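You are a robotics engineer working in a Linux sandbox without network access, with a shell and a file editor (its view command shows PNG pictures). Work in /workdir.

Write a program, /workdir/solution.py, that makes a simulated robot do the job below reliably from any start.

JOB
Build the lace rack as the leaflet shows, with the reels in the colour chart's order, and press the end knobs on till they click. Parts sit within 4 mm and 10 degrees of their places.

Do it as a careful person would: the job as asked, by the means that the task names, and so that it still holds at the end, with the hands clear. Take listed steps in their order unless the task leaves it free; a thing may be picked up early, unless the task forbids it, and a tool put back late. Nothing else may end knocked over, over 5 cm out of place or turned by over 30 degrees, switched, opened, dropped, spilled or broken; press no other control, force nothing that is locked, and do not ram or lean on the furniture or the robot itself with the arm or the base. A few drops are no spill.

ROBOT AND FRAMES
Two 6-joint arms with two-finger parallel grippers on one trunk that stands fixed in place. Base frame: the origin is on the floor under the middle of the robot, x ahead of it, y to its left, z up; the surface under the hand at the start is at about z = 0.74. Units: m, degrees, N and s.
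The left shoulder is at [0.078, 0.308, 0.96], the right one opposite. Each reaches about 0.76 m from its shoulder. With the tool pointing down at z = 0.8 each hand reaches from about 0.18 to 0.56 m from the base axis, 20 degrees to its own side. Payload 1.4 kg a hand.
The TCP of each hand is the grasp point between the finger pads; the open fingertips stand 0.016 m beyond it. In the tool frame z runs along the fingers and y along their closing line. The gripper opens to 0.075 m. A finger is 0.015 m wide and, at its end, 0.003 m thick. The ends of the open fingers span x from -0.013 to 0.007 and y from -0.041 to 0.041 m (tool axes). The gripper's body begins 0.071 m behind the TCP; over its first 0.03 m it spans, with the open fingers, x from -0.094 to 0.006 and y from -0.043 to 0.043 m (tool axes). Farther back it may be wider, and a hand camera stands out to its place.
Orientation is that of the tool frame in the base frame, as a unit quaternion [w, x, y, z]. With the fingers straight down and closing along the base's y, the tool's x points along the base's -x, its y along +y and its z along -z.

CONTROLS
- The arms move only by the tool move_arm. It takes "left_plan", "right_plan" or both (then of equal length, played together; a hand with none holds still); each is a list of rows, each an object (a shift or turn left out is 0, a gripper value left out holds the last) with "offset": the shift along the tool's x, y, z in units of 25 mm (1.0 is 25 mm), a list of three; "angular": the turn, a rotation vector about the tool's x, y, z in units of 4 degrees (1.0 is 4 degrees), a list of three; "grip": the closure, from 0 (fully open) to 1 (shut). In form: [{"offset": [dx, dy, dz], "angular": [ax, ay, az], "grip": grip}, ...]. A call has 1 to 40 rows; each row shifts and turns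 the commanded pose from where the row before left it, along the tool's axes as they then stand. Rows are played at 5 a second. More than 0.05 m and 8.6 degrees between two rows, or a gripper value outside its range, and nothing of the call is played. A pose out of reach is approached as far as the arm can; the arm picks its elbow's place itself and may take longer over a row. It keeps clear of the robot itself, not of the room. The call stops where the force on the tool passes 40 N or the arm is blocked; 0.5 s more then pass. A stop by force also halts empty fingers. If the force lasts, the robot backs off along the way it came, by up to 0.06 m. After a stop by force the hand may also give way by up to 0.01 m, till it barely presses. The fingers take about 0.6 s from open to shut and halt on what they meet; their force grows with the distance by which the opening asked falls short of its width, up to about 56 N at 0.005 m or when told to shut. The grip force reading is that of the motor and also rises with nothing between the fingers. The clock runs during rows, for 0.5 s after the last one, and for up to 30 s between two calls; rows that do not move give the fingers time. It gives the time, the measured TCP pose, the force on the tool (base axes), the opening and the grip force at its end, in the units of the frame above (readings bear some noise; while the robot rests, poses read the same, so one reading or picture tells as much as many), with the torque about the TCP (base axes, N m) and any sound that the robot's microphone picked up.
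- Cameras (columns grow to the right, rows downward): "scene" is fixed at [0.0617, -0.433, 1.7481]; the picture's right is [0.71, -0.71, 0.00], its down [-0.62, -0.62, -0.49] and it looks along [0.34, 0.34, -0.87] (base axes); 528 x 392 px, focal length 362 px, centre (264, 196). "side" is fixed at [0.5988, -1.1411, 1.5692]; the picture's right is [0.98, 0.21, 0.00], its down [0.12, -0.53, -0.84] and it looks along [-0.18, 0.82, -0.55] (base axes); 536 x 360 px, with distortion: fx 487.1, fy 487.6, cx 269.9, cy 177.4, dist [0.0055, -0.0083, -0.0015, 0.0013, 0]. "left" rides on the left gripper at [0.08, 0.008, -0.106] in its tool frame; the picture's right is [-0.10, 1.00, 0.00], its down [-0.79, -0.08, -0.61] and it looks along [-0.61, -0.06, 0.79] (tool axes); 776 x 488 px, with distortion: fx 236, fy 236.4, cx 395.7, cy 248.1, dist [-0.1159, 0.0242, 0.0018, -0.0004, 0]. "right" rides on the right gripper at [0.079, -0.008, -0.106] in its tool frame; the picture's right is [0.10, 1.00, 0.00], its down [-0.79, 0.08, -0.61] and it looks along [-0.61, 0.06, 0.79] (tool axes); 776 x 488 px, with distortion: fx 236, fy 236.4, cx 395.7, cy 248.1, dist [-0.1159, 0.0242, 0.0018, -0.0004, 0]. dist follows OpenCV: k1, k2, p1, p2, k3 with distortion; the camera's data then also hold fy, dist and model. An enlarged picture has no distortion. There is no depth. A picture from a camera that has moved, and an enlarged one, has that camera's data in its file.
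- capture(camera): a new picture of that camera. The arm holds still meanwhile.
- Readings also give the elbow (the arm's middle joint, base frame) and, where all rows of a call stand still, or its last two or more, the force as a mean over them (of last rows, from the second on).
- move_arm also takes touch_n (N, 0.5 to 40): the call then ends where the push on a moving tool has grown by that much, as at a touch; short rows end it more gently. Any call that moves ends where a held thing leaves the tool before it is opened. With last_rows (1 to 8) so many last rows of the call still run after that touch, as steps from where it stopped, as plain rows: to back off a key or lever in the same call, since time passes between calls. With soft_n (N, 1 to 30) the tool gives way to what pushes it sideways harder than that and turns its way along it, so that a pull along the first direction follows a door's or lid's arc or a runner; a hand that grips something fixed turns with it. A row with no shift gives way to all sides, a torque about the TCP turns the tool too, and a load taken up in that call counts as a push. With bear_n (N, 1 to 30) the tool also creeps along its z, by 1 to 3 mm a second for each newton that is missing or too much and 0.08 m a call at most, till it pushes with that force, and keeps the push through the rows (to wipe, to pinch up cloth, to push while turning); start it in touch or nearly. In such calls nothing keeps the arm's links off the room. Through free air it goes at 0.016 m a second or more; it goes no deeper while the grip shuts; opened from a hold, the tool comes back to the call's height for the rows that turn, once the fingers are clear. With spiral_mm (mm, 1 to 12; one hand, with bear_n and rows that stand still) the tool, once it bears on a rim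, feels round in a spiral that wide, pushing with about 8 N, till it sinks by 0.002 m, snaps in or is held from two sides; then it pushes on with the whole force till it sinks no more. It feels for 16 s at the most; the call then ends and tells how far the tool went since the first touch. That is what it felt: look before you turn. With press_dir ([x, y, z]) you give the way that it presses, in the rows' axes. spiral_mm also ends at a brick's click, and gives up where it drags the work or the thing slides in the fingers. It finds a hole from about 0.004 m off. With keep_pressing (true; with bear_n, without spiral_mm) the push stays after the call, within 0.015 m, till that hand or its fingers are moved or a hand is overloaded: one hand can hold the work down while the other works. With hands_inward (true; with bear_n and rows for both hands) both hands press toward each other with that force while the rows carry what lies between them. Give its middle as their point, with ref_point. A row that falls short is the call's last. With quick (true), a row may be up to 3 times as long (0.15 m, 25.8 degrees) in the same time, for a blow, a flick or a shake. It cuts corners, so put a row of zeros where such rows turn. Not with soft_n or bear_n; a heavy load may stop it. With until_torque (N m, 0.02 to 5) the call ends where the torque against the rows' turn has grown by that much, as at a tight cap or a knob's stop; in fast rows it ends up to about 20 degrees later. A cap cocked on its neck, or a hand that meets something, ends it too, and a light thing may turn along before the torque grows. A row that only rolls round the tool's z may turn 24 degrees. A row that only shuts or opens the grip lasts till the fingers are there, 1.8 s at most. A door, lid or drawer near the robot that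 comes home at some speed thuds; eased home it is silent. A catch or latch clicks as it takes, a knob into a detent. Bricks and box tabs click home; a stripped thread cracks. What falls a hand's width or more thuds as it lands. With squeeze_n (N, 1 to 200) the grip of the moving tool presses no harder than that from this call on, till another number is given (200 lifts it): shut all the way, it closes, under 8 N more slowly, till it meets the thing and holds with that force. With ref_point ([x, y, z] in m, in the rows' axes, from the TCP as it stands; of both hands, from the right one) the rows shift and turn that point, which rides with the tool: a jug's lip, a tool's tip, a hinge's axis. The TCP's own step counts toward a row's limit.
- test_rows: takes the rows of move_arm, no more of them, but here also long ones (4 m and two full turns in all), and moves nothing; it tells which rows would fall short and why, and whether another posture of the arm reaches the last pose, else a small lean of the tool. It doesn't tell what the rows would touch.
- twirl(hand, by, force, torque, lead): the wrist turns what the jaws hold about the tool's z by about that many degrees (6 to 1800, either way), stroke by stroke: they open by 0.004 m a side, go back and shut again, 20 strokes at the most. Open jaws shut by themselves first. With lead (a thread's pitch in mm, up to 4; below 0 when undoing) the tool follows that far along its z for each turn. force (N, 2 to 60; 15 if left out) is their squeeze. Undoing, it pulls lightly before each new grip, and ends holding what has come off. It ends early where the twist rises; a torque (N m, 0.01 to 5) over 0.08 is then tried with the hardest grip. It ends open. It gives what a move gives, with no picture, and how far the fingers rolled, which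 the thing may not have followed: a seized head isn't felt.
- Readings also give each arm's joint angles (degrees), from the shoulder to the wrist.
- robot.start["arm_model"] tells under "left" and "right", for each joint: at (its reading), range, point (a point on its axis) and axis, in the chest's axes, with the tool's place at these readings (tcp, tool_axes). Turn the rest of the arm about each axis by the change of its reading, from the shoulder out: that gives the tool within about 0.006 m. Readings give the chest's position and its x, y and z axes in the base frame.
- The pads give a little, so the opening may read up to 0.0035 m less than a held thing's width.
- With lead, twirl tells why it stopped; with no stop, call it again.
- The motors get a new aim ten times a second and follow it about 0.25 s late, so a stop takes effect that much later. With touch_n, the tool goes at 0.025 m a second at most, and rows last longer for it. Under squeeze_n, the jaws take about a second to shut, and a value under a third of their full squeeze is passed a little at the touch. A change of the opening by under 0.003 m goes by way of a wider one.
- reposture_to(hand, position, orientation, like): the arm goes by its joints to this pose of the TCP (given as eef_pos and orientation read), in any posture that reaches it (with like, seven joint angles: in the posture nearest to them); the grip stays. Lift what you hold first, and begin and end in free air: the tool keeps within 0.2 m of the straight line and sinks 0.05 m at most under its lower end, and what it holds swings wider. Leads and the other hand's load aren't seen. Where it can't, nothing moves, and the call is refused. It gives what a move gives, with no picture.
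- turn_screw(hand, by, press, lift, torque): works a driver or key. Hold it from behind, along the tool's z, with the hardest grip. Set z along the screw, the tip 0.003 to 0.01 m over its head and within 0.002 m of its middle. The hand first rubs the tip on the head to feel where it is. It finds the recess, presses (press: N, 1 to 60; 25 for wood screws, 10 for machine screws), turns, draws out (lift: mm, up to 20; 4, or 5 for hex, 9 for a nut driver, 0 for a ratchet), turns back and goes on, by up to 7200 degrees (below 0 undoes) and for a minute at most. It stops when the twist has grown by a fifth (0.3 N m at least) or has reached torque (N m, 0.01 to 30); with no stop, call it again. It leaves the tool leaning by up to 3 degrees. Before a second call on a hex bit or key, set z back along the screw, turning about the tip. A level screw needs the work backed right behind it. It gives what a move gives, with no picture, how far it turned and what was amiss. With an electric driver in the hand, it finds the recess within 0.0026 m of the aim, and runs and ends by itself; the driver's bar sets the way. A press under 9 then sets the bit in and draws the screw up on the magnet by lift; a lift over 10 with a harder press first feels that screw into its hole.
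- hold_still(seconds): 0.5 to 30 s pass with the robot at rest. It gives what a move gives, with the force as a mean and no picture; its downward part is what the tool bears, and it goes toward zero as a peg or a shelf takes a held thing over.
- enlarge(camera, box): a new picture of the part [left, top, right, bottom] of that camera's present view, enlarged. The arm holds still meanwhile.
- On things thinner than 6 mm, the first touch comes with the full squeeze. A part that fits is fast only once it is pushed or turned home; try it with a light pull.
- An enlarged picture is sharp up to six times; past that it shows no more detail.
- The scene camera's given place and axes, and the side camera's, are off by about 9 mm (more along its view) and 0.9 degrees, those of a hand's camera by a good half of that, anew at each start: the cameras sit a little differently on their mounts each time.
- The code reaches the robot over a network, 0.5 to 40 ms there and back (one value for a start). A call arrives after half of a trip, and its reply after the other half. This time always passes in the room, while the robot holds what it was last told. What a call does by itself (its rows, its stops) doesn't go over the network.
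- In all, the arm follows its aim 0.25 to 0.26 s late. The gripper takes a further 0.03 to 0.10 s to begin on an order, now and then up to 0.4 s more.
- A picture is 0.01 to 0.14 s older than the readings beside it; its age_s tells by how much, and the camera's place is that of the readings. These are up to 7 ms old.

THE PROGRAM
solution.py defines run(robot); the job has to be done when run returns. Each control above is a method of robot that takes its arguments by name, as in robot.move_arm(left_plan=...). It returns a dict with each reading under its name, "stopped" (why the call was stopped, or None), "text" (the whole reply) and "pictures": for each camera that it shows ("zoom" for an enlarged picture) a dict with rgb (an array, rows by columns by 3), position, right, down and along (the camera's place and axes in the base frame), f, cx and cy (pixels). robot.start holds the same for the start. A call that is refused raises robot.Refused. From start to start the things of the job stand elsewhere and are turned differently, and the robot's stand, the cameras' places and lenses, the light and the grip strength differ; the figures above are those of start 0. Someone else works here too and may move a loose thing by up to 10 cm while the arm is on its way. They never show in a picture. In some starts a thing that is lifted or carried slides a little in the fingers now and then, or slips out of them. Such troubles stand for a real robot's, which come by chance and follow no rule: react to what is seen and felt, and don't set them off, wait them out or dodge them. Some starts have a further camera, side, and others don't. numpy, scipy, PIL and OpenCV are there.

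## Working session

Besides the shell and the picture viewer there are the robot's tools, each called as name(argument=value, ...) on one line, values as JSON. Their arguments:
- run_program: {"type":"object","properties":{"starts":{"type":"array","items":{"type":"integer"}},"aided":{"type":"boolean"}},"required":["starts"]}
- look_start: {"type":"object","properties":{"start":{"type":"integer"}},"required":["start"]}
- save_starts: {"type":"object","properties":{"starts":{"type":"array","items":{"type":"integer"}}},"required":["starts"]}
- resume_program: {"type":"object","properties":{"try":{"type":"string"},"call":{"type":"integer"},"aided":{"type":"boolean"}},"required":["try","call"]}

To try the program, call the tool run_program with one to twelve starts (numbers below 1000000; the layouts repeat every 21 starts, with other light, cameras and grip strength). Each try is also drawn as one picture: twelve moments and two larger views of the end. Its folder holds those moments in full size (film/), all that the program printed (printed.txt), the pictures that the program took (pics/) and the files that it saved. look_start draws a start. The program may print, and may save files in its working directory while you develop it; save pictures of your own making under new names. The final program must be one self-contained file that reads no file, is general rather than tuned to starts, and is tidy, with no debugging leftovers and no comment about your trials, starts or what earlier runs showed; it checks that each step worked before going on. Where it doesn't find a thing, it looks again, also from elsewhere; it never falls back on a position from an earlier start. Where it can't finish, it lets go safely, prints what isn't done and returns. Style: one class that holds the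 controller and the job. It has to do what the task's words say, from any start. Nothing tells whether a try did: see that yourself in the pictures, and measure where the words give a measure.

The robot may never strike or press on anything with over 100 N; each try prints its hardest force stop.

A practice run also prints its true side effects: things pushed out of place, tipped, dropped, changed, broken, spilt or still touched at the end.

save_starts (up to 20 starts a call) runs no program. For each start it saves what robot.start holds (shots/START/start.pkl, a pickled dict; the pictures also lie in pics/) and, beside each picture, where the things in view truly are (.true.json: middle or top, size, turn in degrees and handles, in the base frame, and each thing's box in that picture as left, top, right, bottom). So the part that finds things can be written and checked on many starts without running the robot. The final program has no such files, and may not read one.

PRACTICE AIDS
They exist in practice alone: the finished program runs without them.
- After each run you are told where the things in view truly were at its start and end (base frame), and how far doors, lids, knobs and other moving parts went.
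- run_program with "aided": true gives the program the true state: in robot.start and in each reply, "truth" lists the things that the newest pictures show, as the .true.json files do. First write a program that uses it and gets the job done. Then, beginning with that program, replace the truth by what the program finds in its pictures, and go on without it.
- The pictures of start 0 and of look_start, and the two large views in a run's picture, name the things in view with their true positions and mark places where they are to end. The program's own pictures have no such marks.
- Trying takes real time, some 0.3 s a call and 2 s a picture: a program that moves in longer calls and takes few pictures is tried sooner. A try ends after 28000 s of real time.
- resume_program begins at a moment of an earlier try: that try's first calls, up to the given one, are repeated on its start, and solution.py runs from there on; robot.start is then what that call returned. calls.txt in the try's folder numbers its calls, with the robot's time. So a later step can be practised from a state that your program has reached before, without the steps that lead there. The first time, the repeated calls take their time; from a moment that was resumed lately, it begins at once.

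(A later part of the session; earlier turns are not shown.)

```bash
cd /workdir; cat dev/src/50_job.py
```

```text
    # ------------------------------------------------------------ taking and letting go

    def note(self, *words):
        pass

    def ease(self, hand, tool, points, solids):
        """How comfortable a tool pose is: below 0 it is out of reach or hits something."""
        joints = self.joints_for(hand, tool)
        reach = free = leeway(joints) / 15
        if reach > -0.6:
            # The robot keeps off its own deck by its readings, not by where the hand truly is.
            as_read = distance(apply(forward(hand, joints)[0], points), SHAPES['deck'].solids).min() - 2 * MM
            free = min(room(hand, tool, points, solids), as_read) / (8 * MM)
        tried = sum(norm(gap(tool, stop) * [1, 1, 1, 0.3, 0.3, 0.3]) < 0.09 for stop in self.arms[hand].blocked)
        return min(reach, free, 1) * (1.2 + 0.15 * min(abs(reach), 2) - 0.4 * tool[2, 2]) - 0.4 * tried

    def best_turn(self, hand, name, frames, hold, width, touching=()):
        """The turn of a part in itself with which a hold is easiest at all these poses, and its ease."""
        points, solids = finger_shape(width).skin, self.obstacles([name, *touching])
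        eases = [min(self.ease(hand, frame @ turn @ hold, points, solids) for frame in frames) for turn in turns(name)]
        return turns(name)[int(np.argmax(eases))], max(eases)

    def best_hold(self, hand, name, options, frame=None):
        """The ease, tool pose and width of the first hold that is easy on a part, or else of the easiest."""
        frame, found = self.where(name) if frame is None else frame, []
        for hold, width in options:
            turn, ease = self.best_turn(hand, name, [frame, above(frame, 65 * MM)], hold, opening(width * MM))
            found.append((ease, turn @ hold, width * MM))
            if ease > 0.9:
                break
        return max(found, key=lambda each: each[0])

    def look_wider(self, hand, name):
        """Looks once more for a part that has not shown at its place, and else counts it as lost."""
        self.note('  LOOK WIDER', name)
        self.allow_shift(name)
        view = self.close_up(hand, [name], 30)
        if not self.measure(view, name, 0.5):
            self.lose(name)
        if name in REELS:
            self.check_colour(view, name)

    def take(self, hand, name, grasp, width):
        """Comes down on a part, looking twice, and shuts the fingers on it."""
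        self.grip(hand, opening(width))
        self.travel(hand, approach(self.where(name), grasp, 65 * MM))
        view = self.close_up(hand, [name])
        if name in RODS and self.head_shows_at_tip(name, self.where(name), [view]):
            self.lose(name)
        if not self.measure(view, name):
            if name in KNOBS + REELS:
                self.check_lie(view, name, [on_table((*self.where(name)[:2, 3], yaw * DEG)) @ rest
                                            for rest in rests(name) for yaw in range(0, 360, 20)])
            self.look_wider(hand, name)
        elif name in REELS:
            self.check_colour(view, name)
        self.line(hand, approach(self.where(name), grasp, 25 * MM))
        if not self.look(hand, [name]):
            self.look_wider(hand, name)
        self.line(hand, self.where(name) @ grasp, 8 * MM)
        self.settle(hand, self.where(name) @ grasp, within=2 * MM)
        self.note('at grasp', name, gap(self.where(name) @ grasp, self.where(hand)))
        if abs(self.grip(hand, 0) - width + MM) > 4.5 * MM:
            self.note('BAD WIDTH', self.arms[hand].width)
            self.lose(name)

    def pick(self, hand, name, options=None):
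        """Takes a part and lifts it."""
        arm = self.arms[hand]
        if name not in self.known:
            self.search(name)
        ease, grasp, width = self.best_hold(hand, name, options or holds(name))
        self.note('PICK', name, hand, ease)
        if ease < -0.5:
            self.known.discard(name)
            raise Trouble('the %s hand cannot get at the %s' % (hand, name))
        self.take(hand, name, grasp, width)
        arm.held, arm.origin = name, self.where(name)
        self.attach(name, hand, inv(grasp), np.array([1, 0, 1, 0, 1, 0]))
        self.loosen(name, spread((1, 0.5, 1), (1.5, 2.5, 1.5)), self.where(hand))
        self.line(hand, above(self.where(name), 45 * MM) @ self.where(hand, name), 10 * MM)
        self.check_hold(hand)

    def tool_for(self, hand, parent, local):
        """The tool pose that puts the held part at a pose in a parent's axes."""
        return self.where(parent) @ local @ self.where(hand, self.arms[hand].held)

    def turn_for(self, hand, parent, places, touching=()):
        """The turn of the held part in itself that is easiest for the arm at these places, and its ease."""
        arm = self.arms[hand]
        frames = [self.where(parent) @ place for place in places]
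        return self.best_turn(hand, arm.held, frames, self.where(hand, arm.held), arm.width, touching)

    def let_go(self, hand, parent, doubt, more=20 * MM):
        """Opens the fingers by so much, and leaves the held part to a parent."""
        arm = self.arms[hand]
        name, arm.held, arm.way_out = arm.held, None, None
        self.attach(name, parent)
        self.loosen(name, doubt)
        self.grip(hand, arm.width + more)

    def withdraw(self, hand, far=45 * MM):
        """Draws an empty hand back along its fingers."""
        if hand == 'left':
            self.steadied = None
        if self.arms[hand].shut:
            self.grip(hand, self.arms[hand].width + 20 * MM)
        self.line(hand, self.where(hand) @ pose(-far * Z))

    def set_down(self, hand, frame):
        """Puts what a hand holds down at this pose."""
        name = self.arms[hand].held
        turn = self.turn_for(hand, None, [frame, above(frame, 45 * MM)])[0]
        self.travel(hand, self.tool_for(hand, None, above(frame, 45 * MM) @ turn))
        self.look(hand, ['base', name])
        self.lead_to(hand, None, pose(-2 * MM * Z) @ frame @ turn, push=0)
        self.let_go(hand, None, spread(1, 1))
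        self.put(name, None, frame, spread((3, 3, 0.5), (0.2, 0.2, 2)), pose(frame[:3, 3]))
        self.line(hand, above(frame, 50 * MM) @ self.where(hand, name))
        if not self.look(hand, [name]):
            self.lose(name)

    def clear_hands(self):
        """Takes both hands out of the work, puts back what they hold, and parks them."""
        for hand in ('right', 'left'):
            arm = self.arms[hand]
            try:
                if arm.held and arm.width < 2 * MM:
                    self.known.discard(arm.held)
                    self.let_go(hand, None, spread(0, 0))
                if arm.held:
                    if arm.way_out is not None:
                        self.line(hand, arm.way_out, 8 * MM, 0)
                    self.set_down(hand, arm.origin)
                elif self.where(hand)[2, 3] < TABLE + 0.19:
                    self.withdraw(hand)
            except Trouble as trouble:
                print('while clearing the %s hand: %s' % (hand, trouble))
            if not arm.held:
                self.park(hand)

    def confirm(self, name, names):
        """Looks at a part on the rack, from other sides if need be. Where it does not show, it counts as lost."""
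        for side in (None, (30, 15), (70, 25), (-5, 25)):
            if side:
                self.note('  UNSEEN', name)
                self.watch('right', self.where(name)[:3, 3], *side, 0.26)
            if name in self.look('right', names):
                return
        self.lose(name)

    def miss(self, name, parent, local, point=(0, 0, 0)):
        """How far a point of a part is from where the pose local would put it, in the parent's axes."""
        return apply(self.where(name, parent), np.array(point)) - apply(local, np.array(point))

    def lead_to(self, hand, parent, local, pace=8 * MM, push=None):
        """Moves the held part straight to a pose in a parent's axes."""
        tool = self.tool_for(hand, parent, local)
        if leeway(self.joints_for(hand, tool)) < -4:
            raise Trouble('the %s hand cannot bring the %s to its place' % (hand, self.arms[hand].held))
        self.line(hand, tool, pace, push)

    def bring(self, hand, parent, local):
        """Carries the held part to a pose before its place, which is also its way out of there."""
        self.travel(hand, self.tool_for(hand, parent, local))
        self.arms[hand].way_out = self.where(hand)

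    def line_up(self, hand, parent, local, point, across, within):
        """Corrects until the held part's leading point is in line."""
        for _ in range(4):
            self.lead_to(hand, parent, local)
            miss = self.miss(self.arms[hand].held, parent, local, point)
            self.note('  line up', miss / MM)
            if norm(miss * across) < within:
                break

    def circle(self, hand, parent, local, radii):
        """Leads the held part once round a pose for each radius in mm, across the parent's x axis."""
        tools = [self.tool_for(hand, parent, pose(radius * MM * np.array([0, np.cos(angle), np.sin(angle)])) @ local)
                 for radius in radii for angle in np.arange(10) * np.pi / 5]
        self.play(hand, [self.joints_for(hand, tool) for tool in tools], 0)

    def feel_in(self, hand, parent, at, depth, point=(0, 0, 0)):
        """Pushes the held part lightly to a depth in mm, and tells whether it gets there.

        Where it meets a rim instead, it feels round on that in ever wider circles.
        """
        name, found, short = self.arms[hand].held, np.zeros(3), 0
        for radius in (0, 3, 4.5, 6, 7.5, 9):
            if radius:
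                self.circle(hand, parent, at(depth - short + 6), [radius])
                found = self.miss(name, parent, at(0), point) * (Y + Z)
            self.lead_to(hand, parent, pose(found) @ at(depth), 4 * MM, 0)
            short = abs(self.miss(name, parent, at(depth), point)[0]) / MM
            self.note('by joints', depth, radius, found / MM, self.miss(name, parent, at(0), point) / MM)
            if short < 5:
                self.local[name] = self.local[name] @ pose(-found @ at(0)[:3, :3])
                return True
        return False

    # ------------------------------------------------------------ making room

    def move_knob(self, name, wish, way=None):
        """Stands a knob near a wished place: clear of the base's way, or else where it can be taken for pressing."""
        hand = max(SIDE, key=lambda hand: self.best_hold(hand, name, holds(name))[0])
        self.park(OTHER[hand])
        self.pick(hand, name)
        places = lattice(np.arange(max(self.edge / MM + 25, 260), 540, 15), np.arange(-300, 560, 15), [TABLE / MM])
        best = 0, None
        if way is not None:
            places = places[[room_round_base(way, place[None]).min() > 40 * MM for place in places]]
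        with self.foreseeing(way):
            places = places[distance(places + 3 * MM * Z, self.solids([name])) > 30 * MM]
            for place in places[np.argsort(norm(places[:, :2] - wish, axis=1))[:60]]:
                frame = pose(place) @ rests(name)[0]
                ease = self.turn_for(hand, None, [frame, pose(45 * MM * Z) @ frame])[1]
                if way is None and ease > best[0]:
                    ease = min(ease, self.best_hold('right', name, PRESSING_HOLDS, frame)[0])
                best = max(best, (ease, frame), key=lambda each: each[0])
                if ease > 0.9:
                    break
        if best[1] is None:
            raise Trouble('there is no room for the %s' % name)
        self.note('knob to', best[1][:2, 3] / MM, best[0])
        self.set_down(hand, best[1])
        self.park(hand)

    def is_in_the_way(self, knob, way):
        """Whether the base would hit a knob, or else the finished rack would keep the hands from it."""
        def ease():
            return max(self.best_hold(hand, knob, holds(knob))[0] for hand in SIDE)

        if knob not in self.known or len(way) > 1:
            return room_round_base(way, self.outline([knob])).min() < 12 * MM
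        with self.foreseeing(way):
            later = ease()
        self.note('later', knob, later)
        return later < 0.5 and ease() > later + 0.2

    def drag_base(self, way):
        """Slides the base along a way as far as one grip on its wall allows, bearing a part of its weight."""
        def span(option):
            free = np.array([leeway(self.joints_for(option[0], on_table(spot) @ option[1])) for spot in way] + [0])
            count = int(np.argmax(free < 8))
            return count + free[:count].min(initial=20) / 21

        def left_to(spot):
            move = spot - spot_of(self.where('base'))
            return np.r_[move[:2], ((move[2] + np.pi) % (2 * np.pi) - np.pi) * radius]

        hand, hold, width = max(((hand, *hold) for hold in holds('base') for hand in SIDE), key=span)
        count, radius, drag = int(span((hand, hold))), 0.11, 6
        if count < 2:
            raise Trouble('the base is out of reach')
        self.note('DRAG', hand, count, len(way))
        self.park(OTHER[hand])
        self.take(hand, 'base', hold, width * MM)
        self.attach('base', hand, inv(hold), np.array([1, 0, 1, 0, 1, 0]))
        try:
            for spot in [*way[2:count - 1:2], way[count - 1], way[count - 1]]:
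                move = left_to(spot)
                if norm(move) < 6 * MM:
                    continue
                force = drag * unit(move) * [1, 1, 0] + 13 * Z
                lever = apply(self.where('base'), -10 * MM * X) - self.where(hand)[:3, 3]
                push = np.r_[force, np.cross(lever, force) + drag * unit(move)[2] * radius * Z]
                self.line(hand, on_table(spot) @ self.where(hand, 'base'), 6 * MM, push)
                drag = np.clip(drag + 120 * left_to(spot) @ unit(move), 1, 15)
                self.note('  dragged', move / MM, left_to(spot) / MM, float(drag), gap(on_table(spot_of(self.where('base'))), self.where('base')), self.robot.last.get(hand + '_force'), self.arms[hand].width, self.arms[hand].joints / DEG)
                if self.arms[hand].width > (width + 4) * MM or self.where('base')[2, 3] > TABLE + 11 * MM:
                    break
            self.line(hand, on_table(spot_of(self.where('base'))) @ self.where(hand, 'base'), 3 * MM, 0)
            self.note('  eased', self.arms[hand].joints / DEG, (inverse(hand, self.arms[hand].command) - self.arms[hand].joints) / DEG)
        finally:
            self.put('base', None, on_table(spot_of(self.where('base'))), spread((8, 8, 0.5), (0.2, 0.2, 4)))
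        self.withdraw(hand, 90 * MM)
        self.check_base(hand)

    def check_base(self, hand):
        self.watch(hand, self.where('base')[:3, 3], -30 * SIDE[hand], 15, 0.36)
        if not self.look(hand, ['base']):
            self.lose('base')
        self.true('base')

    # ------------------------------------------------------------ the steps
< truncated lines 287-346 >
..."Notes that a rod lies this deep in its hole, where it has some play."""
        hole = pose(HOLES[level])
        self.put(RODS[level], 'upright', hole @ spin(Y, sag) @ pose((depth - BOARD_HALF - ROD_HALF) * X),
                 spread((2.5, 0.3, 0.4), (0.1, 1.5, 1.5)), self.where('upright') @ hole)

    def hang_reels(self, level, count, short):
        """Notes that so many reels hang on a rod, the last one so many mm short of its place."""
        for i, reel in enumerate(CHART[level][:count]):
            depth = 85 - 18 * i - short * (i == count - 1)
            self.put(reel, RODS[level], pose((ROD_HALF + REEL_HALF - depth * MM, 0, -1.2 * MM)), spread((3, 0.7, 0.7), 3))

    def take_head(self, rod, tilt):
        """Grips the head of a rod in the upright from behind, with the fingers clear of the board."""
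        corner = 6 * np.cos(tilt * DEG) + 16 * np.sin(tilt * DEG)
        hold = downward(np.array([-51.5 - corner, 0, 4]) * MM, 180, -tilt)
        self.grip('left', 40 * MM)
        turn = self.best_turn('left', rod, [self.where(rod)], hold, 40 * MM, ['upright'])[0]
        grasp, near = turn @ hold, self.where(rod) @ turn @ pose((-12 * MM, 0, 12 * MM)) @ hold
        if norm(gap(self.where('left'), near)[:3]) > 0.1 or abs(self.where('left', rod)[1, 3]) > 20 * MM:
            self.travel('left', self.where(rod) @ pose((-35 * MM, 0, 35 * MM)) @ grasp)
        self.line('left', near)
        self.rock_upright()
        seen = rod in self.look('left', ['upright', rod])
        if not seen:
            self.note('UNSEEN HEAD', rod)
            cover = self.cover.copy()
            self.loosen(rod, 15 * MM * np.eye(6)[0])
            seen = self.measure(self.close_up('left', [rod], 30), rod, 0.55)
            if not seen:
                self.cover = cover
        self.line('left', self.where(rod) @ grasp, 8 * MM)
        self.settle('left', self.where(rod) @ grasp)
        self.note('head', gap(self.where(rod) @ grasp, self.where('left')))
        if abs(self.grip('left', 0) - 19 * MM) > 4 * MM:
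            self.note('BAD WIDTH', self.arms['left'].width)
            if not seen and self.where(rod, 'upright')[0, 3] < 0:
                self.lose(rod)
            raise Trouble('the fingers missed the head of the %s' % rod)

    def steady(self, rod):
        """Has the left hand hold a rod by its head, so that it is not pushed out."""
        if self.steadied != rod:
            if self.steadied:
                self.withdraw('left')
            self.take_head(rod, 55)
            self.steadied = rod

    def start_rod(self, level):
        """Takes a rod by its shaft and starts it in its hole."""
        def at(depth):
            return pose(HOLES[level] + (depth * MM - BOARD_HALF - ROD_HALF) * X) @ turn

        rod, tip, turn = RODS[level], ROD_HALF * X, np.eye(4)
        self.pick('left', rod)
        turn = self.turn_for('left', 'upright', [at(-40), at(38)])[0]
        self.watch('right', apply(self.where('upright'), HOLES[level] - 0.04 * X), 50, 30, 0.36)
        self.bring('left', 'upright', at(-60))
        for _ in range(4):
            self.check_hold('left')
            self.look('left', ['upright', 'base'])
            self.note('tip', self.miss(rod, 'upright', at(0), tip) / MM)
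            self.look('right', ['upright', 'base'])
            self.look('right', [rod])
            self.note('tip', self.miss(rod, 'upright', at(0), tip) / MM)
            self.lead_to('left', 'upright', at(-12))
            self.look('left', ['upright', 'base'])
            self.note('tip', self.miss(rod, 'upright', at(0), tip) / MM)
            self.line_up('left', 'upright', at(-4), tip, Y + Z, 1.2 * MM)
            if all(self.feel_in('left', 'upright', at, depth, tip) for depth in (20, 38)):
                break
            self.note('MISSED HOLE')
            self.lead_to('left', 'upright', at(-12), push=0)
            self.lead_to('left', 'upright', at(-60))
            self.loosen(rod, spread((1.5, 0.5, 2), (0, 2, 0.5)), self.where('left'))
            self.rock_upright()
        else:
            raise Trouble('the %s does not go into its hole' % rod)
        depth = self.miss(rod, 'upright', at(0))[0]
        self.let_go('left', 'upright', spread(1, 1), 34 * MM)
        self.hang_rod(level, depth, -3)

    def push_home(self, level, ways):
        """Pushes a rod, held by its head, through these depths in mm and home, lets go and looks."""
        def at(depth):
            return pose(HOLES[level] + (depth * MM - BOARD_HALF - ROD_HALF) * X)

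        rod = RODS[level]
        hold = self.where('left', rod)
        try:
            for depth, push in [(depth, 0) for depth in ways] + [(115, 1), (114, 2.5), (114, 0)]:
                self.line('left', self.where('upright') @ at(depth) @ hold, 8 * MM, push * self.where('upright')[:3, 0])
                self.note('pushed', depth, gap(at(depth) @ hold, self.where('left', 'upright')), self.robot.last.get('left_force'))
        finally:
            self.hang_rod(level, min((self.where('left', 'upright') @ inv(hold))[0, 3] - at(0)[0, 3], 114 * MM))
        self.withdraw('left')
        self.rock_upright()
        self.look('left', ['upright', rod])
        if self.miss(rod, 'upright', at(114))[0] < -3.2 * MM:
            raise Trouble('the %s is not home' % rod)
        self.note('home', gap(at(114), self.where(rod, 'upright')))
        self.true(rod)

    def fit_rod(self, level):
        """Starts a rod in its hole, takes it again by its head and pushes it home."""
        rod = RODS[level]
        if self.parent[rod] != 'upright' or rod not in self.known:
            self.start_rod(level)
        self.take_head(rod, 35)
        self.push_home(level, [(self.where(rod, 'upright')[0, 3] + BOARD_HALF + ROD_HALF) / MM + 2, 110])

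    def thread_reel(self, level, count):
        """Threads a reel on a rod, as far as the fingers allow; they push the reel before it home."""
        def at(depth):
            return pose((ROD_HALF + REEL_HALF - depth * MM) * X) @ turn

        rod, name, turn, depth = RODS[level], CHART[level][count], np.eye(4), 85 - 18 * count - 8
        self.pick('right', name)
        turn = self.turn_for('right', rod, [at(-25), at(depth)], ['upright', rod, *CHART[level]])[0]
        self.bring('right', rod, at(-25))
        self.steady(rod)
        for _ in range(3):
            self.check_hold('right')
            self.rock_upright()
            self.loosen(rod, spread((1, 0, 0), (0, 1, 0.7)), self.where('upright') @ pose(HOLES[level]))
            self.look('right', ['upright', rod])
            self.note('bore', self.miss(name, rod, at(0)) / MM)
            self.lead_to('right', rod, at(-12))
            for hand in SIDE:
                self.look(hand, [rod, name])
                self.note('bore', hand, self.miss(name, rod, at(0)) / MM)
            self.line_up('right', rod, at(-4), (0, 0, 0), Y + Z, 1.2 * MM)
            if self.feel_in('right', rod, at, 22):
                break
            self.note('MISSED ROD')
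            self.lead_to('right', rod, at(-25), push=0)
        else:
            raise Trouble('the %s reel does not go on its rod' % name)
        self.lead_to('right', rod, at(depth), 8 * MM, 0)
        self.note('by joints', self.miss(name, rod, at(depth)) / MM)
        self.let_go('right', rod, spread(2, 3), 7.5 * MM)
        self.withdraw('right', 35 * MM)
        self.hang_reels(level, count + 1, 8)
        self.rock_upright()
        self.confirm(name, ['upright', *CHART[level][count::-1], rod])
        self.note('  on rod', np.array([self.where(reel, 'upright')[0, 3] for reel in CHART[level][:count + 1]]) / MM, self.where(rod, 'upright')[0, 3] / MM)

    def press_knob(self, level):
        """Starts a knob on a rod and presses it on till it snaps, against the other hand on the rod's head."""
        def at(depth, up=0):
            return pose((ROD_HALF + KNOB_HALF - depth * MM, 0, up * MM)) @ spin(Z, 180) @ turn

        def squeeze(force, rows):
            self.send(**{hand: self.rows_along(hand, [joints[hand]] * rows, force * SIDE[hand] * along) for hand in SIDE})

        rod, name, last, turn = RODS[level], KNOBS[level], CHART[level][-1], np.eye(4)
        if self.steadied:
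            self.withdraw('left')
        self.park('left')
        if name not in self.known:
            self.search(name)
        if self.best_hold('right', name, PRESSING_HOLDS)[0] < 0.6:
            self.move_knob(name, apply(self.where('base'), np.array([0.135, -0.08, 0]))[:2])
        self.pick('right', name, PRESSING_HOLDS)
        turn = self.turn_for('right', rod, [at(-45, 26), at(-30), at(13)], [rod, last])[0]
        self.bring('right', rod, at(-45, 26))
        self.steady(rod)
        self.arms['right'].way_out = self.tool_for('right', rod, at(-35))
        for attempt in range(4):
            self.lead_to('right', rod, at(-20, 26))
            self.check_hold('right')
            self.rock_upright()
            self.loosen(rod, spread((1, 0, 0), (0, 1, 0.7)), self.where('upright') @ pose(HOLES[level]))
            self.look('left', ['upright', rod, name, last])
            self.look('right', ['upright', 'base', last, rod])
            self.look('right', [last, rod, name], apply(self.where(rod), hoops([65], 38)))
            self.note('knob', self.miss(name, rod, at(0)) / MM, gap(at(-20, 26), self.where(name, rod)))
            self.lead_to('right', rod, at(-10))
            self.look('right', ['upright', name, last])
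            self.note('knob', self.miss(name, rod, at(0)) / MM)
            self.line_up('right', rod, at(-4), KNOB_HALF * X, Y + Z, 1 * MM)
            self.heard = ''
            if attempt:
                self.lead_to('right', rod, at(9), 4 * MM, 0)
                self.circle('right', rod, at(9), (2, 3.5, 5, 6.5))
            self.lead_to('right', rod, at(13), 4 * MM, 0)
            self.note('by joints', self.miss(name, rod, at(0)) / MM)
            joints = {'left': self.arms['left'].joints, 'right': self.joints_for('right', self.tool_for('right', rod, at(13)))}
            along = self.where(rod)[:3, 0]
            for force in (3, 6, 9, 13)[:attempt + 3]:
                if 'snap' not in self.heard and 'click' not in self.heard:
                    squeeze(force, 4)
                    self.note('press', force, self.miss(name, rod, at(0)) / MM, self.where('left', rod)[:3, 3] / MM)
            squeeze(0, 8)
            if 'snap' in self.heard or 'click' in self.heard:
                break
            self.note('NO SNAP')
            self.lead_to('right', rod, at(-20), 5 * MM, 0)
        else:
            raise Trouble('the %s does not snap on' % name)
        self.let_go('right', rod, spread(2, 2))
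        self.put(name, rod, at(10), spread((2, 0.5, 0.5), 1))
        self.hang_reels(level, 4, 0)
        self.withdraw('right', 40 * MM)

    def finish_rod(self, level):
        """Pushes a rod home again, since its knob has pressed it back, and looks at the knob."""
        self.steady(RODS[level])
        self.push_home(level, [])
        self.watch('right', apply(self.where(RODS[level]), ROD_HALF * X), 30, 15, 0.2)
        self.confirm(KNOBS[level], ['upright', KNOBS[level], CHART[level][-1]])
        self.note('knob at', self.where(KNOBS[level], 'upright')[:3, 3] / MM, self.where(KNOBS[level], RODS[level])[:3, 3] / MM)

    def straighten(self):
        """Rocks the upright back with a fingertip on its top, so that its foot slides to the slot's front wall.

        With its foot there it stands straight under the weight of the reels.
        """
        def on_top(lean):
            return self.where('base') @ pose((SLOT, 0, PLATE + 10 * MM)) @ spin(Y, lean) @ pose(-10 * MM * Z) @ touch

        self.park('right')
        self.grip('left', 0)
        touches = [downward((4 * MM, 75 * MM, 168 * MM), yaw, tilt) @ pose((-3 * MM, 0, -16 * MM))
                   for yaw in (0, 30, 60, 90) for tilt in (10, 25, 40)]
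        touch = max(touches, key=lambda each: self.ease('left', self.where('upright') @ each, self.skin('left'),
                                                        self.obstacles(['upright', *CHART[2]])))
        for attempt in range(4):
            self.watch('left', apply(self.where('upright'), 60 * MM * Z), -30, 20, 0.36)
            self.rock_upright()
            if len(self.look('left', ['base', 'upright'])) < 2:
                raise Trouble('the rack does not show')
            lean = gap(pose((SLOT, 0, PLATE)), self.where('upright', 'base'))[4] / DEG
            self.note('lean', lean)
            self.true('upright')
            if lean < 1.2 + 0.2 * attempt or attempt == 3:
                return
            self.travel('left', pose(30 * MM * Z) @ on_top(lean))
            self.look('left', ['upright'])
            back = -self.where('base')[:3, 0]
            for to, push in ((lean, 0 * Z), (lean, -7 * Z), (-3, 4.5 * back - 7 * Z)):
                self.line('left', on_top(to), 3 * MM, push)
                self.note('  rocked', to, (self.where('left', 'base') - inv(self.where('base')) @ on_top(to))[:3, 3] / MM, self.robot.last.get('left_force'))
            self.line('left', pose(-5 * MM * back) @ self.where('left'), 2 * MM, -7 * Z)
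            self.note('  rocked', to, (self.where('left', 'base') - inv(self.where('base')) @ on_top(to))[:3, 3] / MM, self.robot.last.get('left_force'))
            self.line('left', self.where('left'), push=0)
            self.note('  rocked', to, (self.where('left', 'base') - inv(self.where('base')) @ on_top(to))[:3, 3] / MM, self.robot.last.get('left_force'))
            self.line('left', pose(40 * MM * Z) @ self.where('left'))
            self.put('upright', 'base', pose((SLOT, 0, PLATE)), spread(0.5, (0.2, 1, 0.3)))

    def build(self):
        """Does the leaflet's steps in their order, and tries each again where it fails."""
        steps = [('finding the parts', self.survey), ('the upright', self.seat_upright)]
        steps += [('the ' + rod, self.fit_rod, level) for level, rod in enumerate(RODS)]
        steps += [('the %s reel' % reel, self.thread_reel, *divmod(i, 4)) for i, reel in enumerate(REELS)]
        for level, knob in enumerate(KNOBS):
            steps += [('the ' + knob, self.press_knob, level), ('checking the ' + knob, self.finish_rod, level)]
        steps += [('setting the upright straight', self.straighten)]
        failures = 0
        while steps and failures < 8:
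            title, step, *arguments = steps[0]
            self.note('STEP', title)
            try:
                step(*arguments)
                steps, failures = steps[1:], 0
            except Trouble as trouble:
                print('%s: %s' % (title, trouble))
                self.note('TROUBLE', trouble)
                failures += 1
                self.clear_hands()
        self.clear_hands()
        print('Not done: ' + ', '.join(step[0] for step in steps) if steps else 'The lace rack is built.')


def run(robot):
    LaceRack(robot).build()
```

```bash
cd /workdir; cat dev/src/30_motion.py; cat dev/src/20_belief.py
```

```text
    # ------------------------------------------------------------ moving

    def send(self, **plans):
        """Plays rows for one hand or both, and returns the reply."""
        count = max(len(rows) for rows in plans.values())
        for first in range(0, count, 40):
            reply = self.robot.move_arm(**{hand + '_plan': (rows + [{}] * count)[first:min(first + 40, count)]
                                           for hand, rows in plans.items()})
            self.heard += ' '.join(line for line in reply['text'].splitlines() if 'heard' in line)
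            short = 'out of reach' in reply['text']
            for hand in SIDE if reply['stopped'] else plans:
                arm, tool = self.arms[hand], self.read_tool(reply, hand)
                self.take_joints(hand, inverse(hand, tool))
                arm.width = min(reply[hand + '_grip_width'], OPEN)
                if (reply['stopped'] or short) and hand in plans:
                    self.note('RESYNC', hand, arm.joints / DEG, (inverse(hand, arm.command) - arm.joints) / DEG)
                    off = np.abs(inverse(hand, arm.command) - arm.joints).max()
                    arm.command, arm.sense, arm.push = tool, np.zeros(6), np.zeros(6)
                    if reply['stopped']:
                        self.avoid(hand)
                    else:
                        self.restart(hand, reply)
                        if off > 4 * DEG and count > 1:
                            raise Trouble('the %s hand falls short of its aim' % hand)
                if arm.held and arm.width < 2 * MM:
                    raise Trouble('the %s has slipped from the fingers' % arm.held)
            if reply['stopped']:
                raise Trouble('the arm stopped: %s' % reply['stopped'])
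        return reply

    def avoid(self, hand):
        """Notes that a hand has run into something, so that it comes otherwise next time."""
        self.arms[hand].blocked.append(self.where(hand))
        self.arms[hand].lead = np.array([-LAG, LAG])

    def restart(self, hand, reply):
        """Makes the pose that was read the commanded one, after the robot has not followed its rows."""
        try:
            reply = self.robot.reposture_to(hand=hand, position=reply[hand + '_eef_pos'],
                                            orientation=reply[hand + '_orientation'], like=reply[hand + '_joint angles'])
            self.note('  restarted', (inverse(hand, self.read_tool(reply, hand)) - self.arms[hand].joints) / DEG)
        except self.robot.Refused as refusal:
            print('the command of the %s hand is not set anew: %s' % (hand, refusal))

    def rows_along(self, hand, path, push):
        """The rows that lead the joints along a path, allowing for their friction and the load.

        The tool's push on what it touches changes evenly to the given force, which a torque may follow.
        """
        arm = self.arms[hand]
        anchor, rows, push = arm.joints, [], np.r_[push, np.zeros(6)][:6]
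        weight = SHAPES[arm.held].weight if arm.held else 0
        middle = apply(self.where(arm.held, hand), SHAPES[arm.held].middle) if arm.held else np.zeros(3)
        for i, joints in enumerate(path):
            moving = np.abs(joints - anchor) > 0.08 * DEG
            arm.sense, anchor = np.where(moving, np.sign(joints - anchor), arm.sense), np.where(moving, joints, anchor)
            tool, motion = forward(hand, joints)
            force, torque = (arm.push + (push - arm.push) * (i + 1) / len(path)).reshape(2, 3) @ tool[:3, :3]
            load = weight * tool[2, :3]
            lead = arm.lead.mean(0) + arm.sense * (arm.lead[1] - arm.lead[0]) / 2
            aim = joints + lead + motion.T @ np.r_[force + load, torque + np.cross(middle, load)] / STIFFNESS
            rows += self.rows_to(hand, forward(hand, np.clip(aim, LOWEST - 3 * DEG, HIGHEST + 3 * DEG))[0])
        arm.push = push
        return rows

    def play(self, hand, path, push=None):
        """Follows a path of the joints. With no push given it lies in free air, where the friction is learnt."""
        arm = self.arms[hand]
        stirred = np.abs(np.array(path) - arm.joints).max(0) > 0.08 * DEG
        reply = self.send(**{hand: self.rows_along(hand, path, 0 if push is None else push)})
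        if push is None:
            miss = np.clip(path[-1] - arm.joints, -1.5 * DEG, 1.5 * DEG) * stirred
            arm.lead += miss * np.where(arm.sense == [[-1], [1]], 0.7, 0.35)
            half = np.clip((arm.lead[1] - arm.lead[0]) / 2, 0.5 * LAG, 1.4 * LAG)
            arm.lead = np.clip(arm.lead.mean(0), -3 * DEG, 3 * DEG) + np.array([-half, half])
        return reply

    def rows_to(self, hand, goal):
        arm = self.arms[hand]
        step = gap(arm.command, goal)
        count = int(max(norm(step[:3]) / 0.048, norm(step[3:]) / (8.3 * DEG))) + 1
        arm.command = goal
        return [{'offset': [float(v) for v in step[:3] @ pose(turn=step[3:] * i / count)[:3, :3] / count / 0.025],
                 'angular': [float(v) for v in step[3:] / count / (4 * DEG)]} for i in range(count)]

    def line(self, hand, goal, pace=15 * MM, push=None):
        """Moves the tool straight to a pose, by about pace a row."""
        start = self.where(hand)
        step = gap(start, goal)
        count = int(max(norm(step[:3]), 0.2 * norm(step[3:])) / pace) + 2
        path = [self.joints_for(hand, start @ nudge(step * part)) for part in eased(count)]
        return self.play(hand, np.clip(path, LOWEST - 2 * DEG, HIGHEST + 2 * DEG), push)

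    def settle(self, hand, goal, within=1.5 * MM):
        """Corrects until the tool is at its goal, but does not press on what holds it back."""
        miss = np.inf
        for _ in range(4):
            before, miss = miss, norm(gap(self.where(hand), goal)[:3])
            if miss < within:
                break
            if miss > max(0.8 * before, 6 * MM):
                self.avoid(hand)
                raise Trouble('something holds the %s hand back' % hand)
            self.play(hand, [self.joints_for(hand, goal)])

    def grip(self, hand, width):
        """Opens the fingers to a width, or shuts them with 0, and returns the width that they have then."""
        self.arms[hand].shut = not width
        self.send(**{hand: [{'grip': float(1 - min(width / OPEN, 1))}]})
        return self.arms[hand].width

    def skin(self, hand, width=None):
        """Points on the hand and on what it holds, in the tool's axes."""
        arm = self.arms[hand]
        points = finger_shape(arm.width if width is None else width).skin
        return np.vstack([points, apply(self.where(arm.held, hand), SHAPES[arm.held].skin)]) if arm.held else points

    def travel(self, hand, goal, pace=28 * MM):
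        """Goes by the joints to a pose or to joint angles, arching over whatever stands in the way."""
        arm = self.arms[hand]
        start, end = arm.joints, np.clip(goal if goal.ndim == 1 else self.joints_for(hand, goal), LOWEST, HIGHEST)
        points, solids = self.skin(hand), np.vstack([self.obstacles([arm.held]), self.hand_solids(OTHER[hand])])

        def free(joints):
            return room(hand, self.tool_at(hand, joints), points, solids)

        def way(parts, lift):
            rise = np.minimum(1, 5 * np.minimum(parts, 1 - parts))
            across = np.clip((parts - 0.08) / 0.84, 0, 1) if lift else parts
            path = start + across[:, None] * (end - start)
            path[:, 1] -= lift * DEG * np.sin(rise * np.pi / 2)
            return path

        parts = np.linspace(0, 1, 21)
        wanted = np.minimum(25 * MM, np.minimum(free(start) + 0.1 * parts, free(end) + 0.1 * (1 - parts)) - 2 * MM)
        best = -np.inf, 0
        for lift in (0, 6, 12, 18, 25, 32):
            best = max(best, (min(free(joints) - need for joints, need in zip(way(parts, lift), wanted)), -lift))
            if best[0] >= 0:
                break
        tools = [forward(hand, joints)[0] for joints in way(parts, -best[1])]
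        steps = np.array([gap(a, b) for a, b in zip(tools, tools[1:])])
        length = np.r_[0, np.cumsum(np.maximum(norm(steps[:, :3], axis=1), 0.28 * norm(steps[:, 3:], axis=1)) + 1e-6)]
        count = int(length[-1] / pace) + 3
        self.play(hand, way(np.interp(eased(count) * length[-1], length, parts), -best[1]))
        if np.abs(end - arm.joints).max() > 3 * DEG:
            self.note('ASTRAY', hand, (end - arm.joints) / DEG)
            arm.command, arm.lead = forward(hand, arm.joints)[0], np.array([-LAG, LAG])
            self.play(hand, [end])

    def park(self, hand):
        rest = np.array([25 * SIDE[hand], -8, 100, 76, 0, 25 * SIDE[hand]]) * DEG
        if np.abs(self.arms[hand].joints - rest).max() > 5 * DEG:
            self.travel(hand, rest)

class LaceRack:
    """The controller and the job."""

    # Each arm's share of the filter, with how far off it may be at first.
    ERRORS = {'joints': np.array([1.2, 1.2, 1.2, 3, 3, 3]) * DEG, 'sag': np.array([0, 0.02, 0.03, 0.06, 0.06, 0]),
              'stand': np.full(3, 3 * MM), 'tool': spread((2, 2, 2), 0.5), 'wobble': spread(1.2, 0.3),
              'camera': spread((4, 4, 7), 0.5)}

    def __init__(self, robot):
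        self.robot, self.rng = robot, np.random.default_rng(0)
        self.slots, sizes = {}, []
        shares = [((hand, kind), size) for hand in SIDE for kind, size in self.ERRORS.items()]
        for key, size in shares + [(name, np.zeros(6)) for name in SHAPES]:
            self.slots[key] = slice(len(sizes), len(sizes) + len(size))
            sizes += list(size)
        self.state, self.cover = np.zeros(len(sizes)), np.diag(np.square(sizes))
        self.parent, self.local, self.known, self.arms = {}, {}, set(), {}
        for hand in SIDE:
            tool, picture = self.read_tool(robot.start, hand), robot.start['pictures'][hand]
            self.arms[hand] = SimpleNamespace(
                joints=inverse(hand, tool), command=tool, width=OPEN, held=None, sense=np.zeros(6),
                lead=np.array([-LAG, LAG]), push=np.zeros(6), mount=inv(tool) @ self.read_camera(picture),
                lens=self.make_view(hand, picture), table=None, shut=False, origin=None, way_out=None, blocked=[])
        self.steadied, self.heard, self.edge, self.planned, self.hints = None, '', None, TABLE_TOP[:0], []
        self.put('deck', None, np.eye(4), spread((10, 1, 1.5), (0.2, 0.01, 1)), pose((0.16, 0, 0.82)))

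    # ------------------------------------------------------------ what is where

    @staticmethod
    def read_tool(reply, hand):
        w, *axis = unit(np.array(reply[hand + '_orientation'], float))
        return pose(reply[hand + '_eef_pos'], np.eye(3) + 2 * w * skew(axis) + 2 * skew(axis) @ skew(axis))

    @staticmethod
    def read_camera(picture):
        left, _, right = np.linalg.svd(np.array([picture['right'], picture['down'], picture['along']]).T)
        return pose(picture['position'], left @ right)

    def error(self, hand, kind):
        return self.state[self.slots[hand, kind]]

    def chain(self, name):
        """The true pose of a hand, of (hand, 'camera') or of a part, and how it moves with the filter's state."""
        if name is None:
            return np.eye(4), np.zeros((6, len(self.state)))
        if name in SIDE:
            joints = self.arms[name].joints
            lever = self.levers(name, joints)
            flange, motion = forward(name, joints + self.error(name, 'joints') + lever * self.error(name, 'sag'))
            rates = np.zeros((6, len(self.state)))
            rates[:, self.slots[name, 'joints']], rates[:, self.slots[name, 'sag']] = motion, motion * lever
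            rates[:3, self.slots[name, 'stand']] = flange[:3, :3].T
            rates[:, self.slots[name, 'tool']] = rates[:, self.slots[name, 'wobble']] = np.eye(6)
            tool = nudge(self.error(name, 'tool') + self.error(name, 'wobble'))
            return pose(self.error(name, 'stand')) @ flange @ tool, rates
        parent, local = (self.parent[name], self.local[name]) if name in SHAPES else (name[0], self.arms[name[0]].mount)
        frame, rates = self.chain(parent)
        local = local @ nudge(self.state[self.slots[name]])
        rates = seen_from(local) @ rates
        rates[:, self.slots[name]] = np.eye(6)
        return frame @ local, rates

    @staticmethod
    def levers(hand, joints):
        tool, motion = forward(hand, joints)
        return tool[2, :3] @ motion[:3]

    def where(self, name, seen_by=None):
        return inv(self.chain(seen_by)[0]) @ self.chain(name)[0]

    def joints_for(self, hand, tool):
        """The joint readings at which the tool truly has this pose."""
        flange = pose(-self.error(hand, 'stand')) @ tool @ inv(nudge(self.error(hand, 'tool') + self.error(hand, 'wobble')))
        joints = inverse(hand, flange) - self.error(hand, 'joints')
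        return joints - self.levers(hand, joints) * self.error(hand, 'sag')

    def tool_at(self, hand, joints):
        """The true pose of the tool at these joint readings."""
        true = joints + self.error(hand, 'joints') + self.levers(hand, joints) * self.error(hand, 'sag')
        return (pose(self.error(hand, 'stand')) @ forward(hand, true)[0]
                @ nudge(self.error(hand, 'tool') + self.error(hand, 'wobble')))

    def put(self, name, parent, local, doubt, axes=None):
        """Starts a part's estimate afresh: on the table (parent None), in a hand or on another part."""
        slot = self.slots[name]
        self.parent[name], self.local[name] = parent, local
        self.state[slot] = self.cover[slot] = self.cover[:, slot] = 0
        self.known.add(name)
        self.loosen(name, doubt, axes)

    def lose(self, name):
        """Notes that a part is not where it was thought to be, and gives up the step."""
        self.known.discard(name)
        raise Trouble('the %s is not where it was' % name)

    def attach(self, name, parent, nominal=None, kept=np.ones(6)):
        """Hands a part over to a new parent. In all but the kept motions it takes the nominal pose there."""
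        placed, rates = self.relative(name, parent)
        local = placed if nominal is None else nudge(kept * gap(np.eye(4), placed @ inv(nominal))) @ nominal
        change, slot = np.eye(len(self.state)), self.slots[name]
        change[slot] = seen_from(local) * kept @ seen_from(inv(placed)) @ rates
        self.parent[name], self.local[name], self.state[slot] = parent, local, 0
        self.cover = change @ self.cover @ change.T

    def loosen(self, key, doubt, axes=None):
        """Adds doubt to an estimate, in its own axes or in those given."""
        root = np.diag(doubt) if axes is None else seen_from(inv(axes) @ self.where(key)) * doubt
        self.cover[self.slots[key], self.slots[key]] += root @ root.T

    def take_joints(self, hand, joints):
        """Notes a new reading. The play in the joints forgets itself as the arm moves."""
        arm, slot = self.arms[hand], self.slots[hand, 'wobble']
        kept = np.exp(-np.maximum(np.abs(joints - arm.joints) - 0.15 * DEG, 0).sum() / (25 * DEG))
        self.state[slot] *= kept
        self.cover[slot] *= kept
        self.cover[:, slot] *= kept
        self.loosen((hand, 'wobble'), self.ERRORS['wobble'] * np.sqrt(1 - kept ** 2))
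        arm.joints = joints

    def solids(self, leave_out=()):
        """The solids of all known parts but those left out, in the base frame."""
        found = [moved(SHAPES[name].solids, self.where(name)) for name in sorted(self.known - set(leave_out))]
        return np.vstack(found + [self.planned])

    def obstacles(self, leave_out=()):
        return np.vstack([self.solids(leave_out), TABLE_TOP])

    @contextmanager
    def foreseeing(self, way):
        """Counts the finished rack among the obstacles, at the end of the base's way if one is given."""
        self.planned = TABLE_TOP[:0] if way is None else moved(FINISHED_RACK, on_table(way[-1]))
        yield
        self.planned = TABLE_TOP[:0]

    def outline(self, names):
        """Points on the skin of those of these parts that are known."""
        return np.vstack([apply(self.where(name), SHAPES[name].skin) for name in names if name in self.known]
                         + [np.zeros((0, 3))])

    def hand_solids(self, hand):
        return moved(finger_shape(self.arms[hand].width).solids, self.where(hand))

    # ------------------------------------------------------------ measuring

    @staticmethod
    def make_view(hand, picture):
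        return SimpleNamespace(hand=hand, rgb=picture['rgb'], fx=picture['f'], fy=picture.get('fy', picture['f']),
                               cx=picture['cx'], cy=picture['cy'], dist=picture.get('dist', np.zeros(5)), blurred={})

    def window(self, hand, points, border=12):
        """The part of a hand's view that shows these points, or None where that is most of it."""
        lens = self.arms[hand].lens
        pixels = project(lens, apply(inv(self.where((hand, 'camera'))), points))
        pixels, size = pixels[pixels[:, 0] > 0], np.array(lens.rgb.shape[1::-1])
        part = max(((np.ptp(pixels, axis=0) + 2 * border) / size).max(), 1 / 5) if len(pixels) else 1
        if part > 0.6:
            return None
        corner = np.clip((pixels.min(0) + pixels.max(0) - part * size) / 2, 0, (1 - part) * size)
        return [int(v) for v in np.r_[corner, corner + part * size]]

    def picture(self, hand, window=None):
        """A picture from a hand's camera, enlarged if a window is given."""
        arm = self.arms[hand]
        if window:
            picture = self.robot.enlarge(camera=hand, box=window)['pictures']['zoom']
        else:
            picture = self.robot.capture(camera=hand)['pictures'][hand]
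        self.take_joints(hand, inverse(hand, self.read_camera(picture) @ inv(arm.mount)))
        view = self.make_view(hand, picture)
        view.joints, view.width = arm.joints, arm.width
        return view

    def in_front(self, view, leave_out=()):
        """All that may hide a part, in the camera's axes."""
        hands = [self.hand_solids(hand) - [0, 0, 0, 1.5 * MM] for hand in SIDE]
        parts = self.solids(leave_out) + [0, 0, 0, 0.3 * MM]
        return moved(np.vstack(hands + [parts]), inv(self.where((view.hand, 'camera'))))

    def relative(self, name, seen_by):
        """A pose in another's axes, and how it moves with the filter's state."""
        (frame, rates), (origin, origin_rates) = self.chain(name), self.chain(seen_by)
        placed = inv(origin) @ frame
        return placed, rates - seen_from(placed) @ origin_rates

    def match(self, view, name):
        """Fits a part's edges, or the hand's own fingers, to a picture without changing the estimate."""
        own = name in SIDE
        placed, rates = self.relative(name, (view.hand, 'camera'))
        noise = np.diag(spread(0.25, 0.12) ** 2)
        fit = fit_edges(view, finger_shape(self.arms[name].width) if own else SHAPES[name], placed,
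                        rates @ self.cover @ rates.T + noise, None if own else self.in_front(view, [name]), self.rng)
        if fit:
            fit.name, fit.camera, fit.noise = name, (view.hand, 'camera'), noise
        return fit

    def accept(self, fit):
        """Updates the filter with a fit."""
        before = self.state.copy()
        for _ in range(3):
            placed, rates = self.relative(fit.name, fit.camera)
            shared = self.cover @ rates.T
            gain = shared @ inv(np.eye(6) + fit.information @ (rates @ shared + fit.noise))
            miss = gap(placed, fit.pose) + rates @ (self.state - before)
            self.state = before + gain @ (fit.information @ miss + fit.pull)
        self.cover = self.cover - gain @ fit.information @ shared.T
        self.cover = (self.cover + self.cover.T) / 2

    def allow_shift(self, name):
        """Adds the doubt by which a part may have slid in the fingers, or shifted where it lies."""
        parent = self.parent[name]
        if parent in SIDE:
            self.loosen(name, spread((4, 0.5, 4), (2, 9, 2)), self.where(parent))
        elif parent == 'base':
            self.loosen(name, spread((2, 2, 0.5), (0.3, 2.5, 0.7)))
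        elif parent == 'upright':
            self.loosen(name, spread((4, 0.5, 1), (0.1, 2, 1)), self.where(parent) @ pose(HOLES[RODS.index(name)]))
        elif parent in RODS:
            self.loosen(name, spread((4, 1.5, 1.5), 3))
        else:
            self.loosen(name, spread((6, 6, 3), (0.5, 0.5, 3)), pose(self.where(name)[:3, 3]))

    def measure(self, view, name, least=0.45):
        """Measures a part in a picture, and tells whether it is there. A held or ill-fitting one may have shifted."""
        fit = self.match(view, name)
        if not fit:
            return False
        support, parent = fit.support * (fit.surprise < 4), self.parent.get(name)
        # Seen along the fingers, the tip of a held rod is easily mistaken for an edge behind it.
        if name in SHAPES and (support < 0.55 or parent in SIDE) and not (name in RODS and parent == view.hand):
            cover, rays = self.cover.copy(), unit(apply(self.where(name, fit.camera), SHAPES[name].skin))
            self.allow_shift(name)
            wider = self.match(view, name) or fit
            aside = norm(np.cross(rays, apply(wider.pose, SHAPES[name].skin)), axis=1).max()
            if wider.support > max(least + 0.05, support + 0.14) and (aside > 1.5 * MM or support < least):
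                self.note('  SHIFTED', name, parent)
                fit = wider
            else:
                self.cover = cover
        good = fit.support >= least and fit.surprise < 6
        if good:
            self.accept(fit)
        return good

    def close_up(self, hand, names, border=12):
        points = np.vstack([apply(self.where(name), SHAPES[name].edges[:, :3]) for name in names])
        return self.picture(hand, self.window(hand, points, border))

    def check_hold(self, hand):
        """Looks closely at a held part, which may have slid in the fingers."""
        name = self.arms[hand].held
        for border in (18, 35, 60):
            if self.measure(self.close_up(hand, [name], border), name):
                return
            self.note('  UNSEEN IN HAND', name)
            self.loosen(name, spread((7, 0.5, 7), (2, 14, 2)), self.where(hand))
        raise Trouble('the %s does not sit well in the fingers' % name)

    def look(self, hand, names, points=None):
        """Takes a picture, enlarged on the points or else on the parts, and returns the parts that it confirms."""
        view = self.close_up(hand, names) if points is None else self.picture(hand, self.window(hand, points))
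        return [name for name in names if self.measure(view, name)]
```

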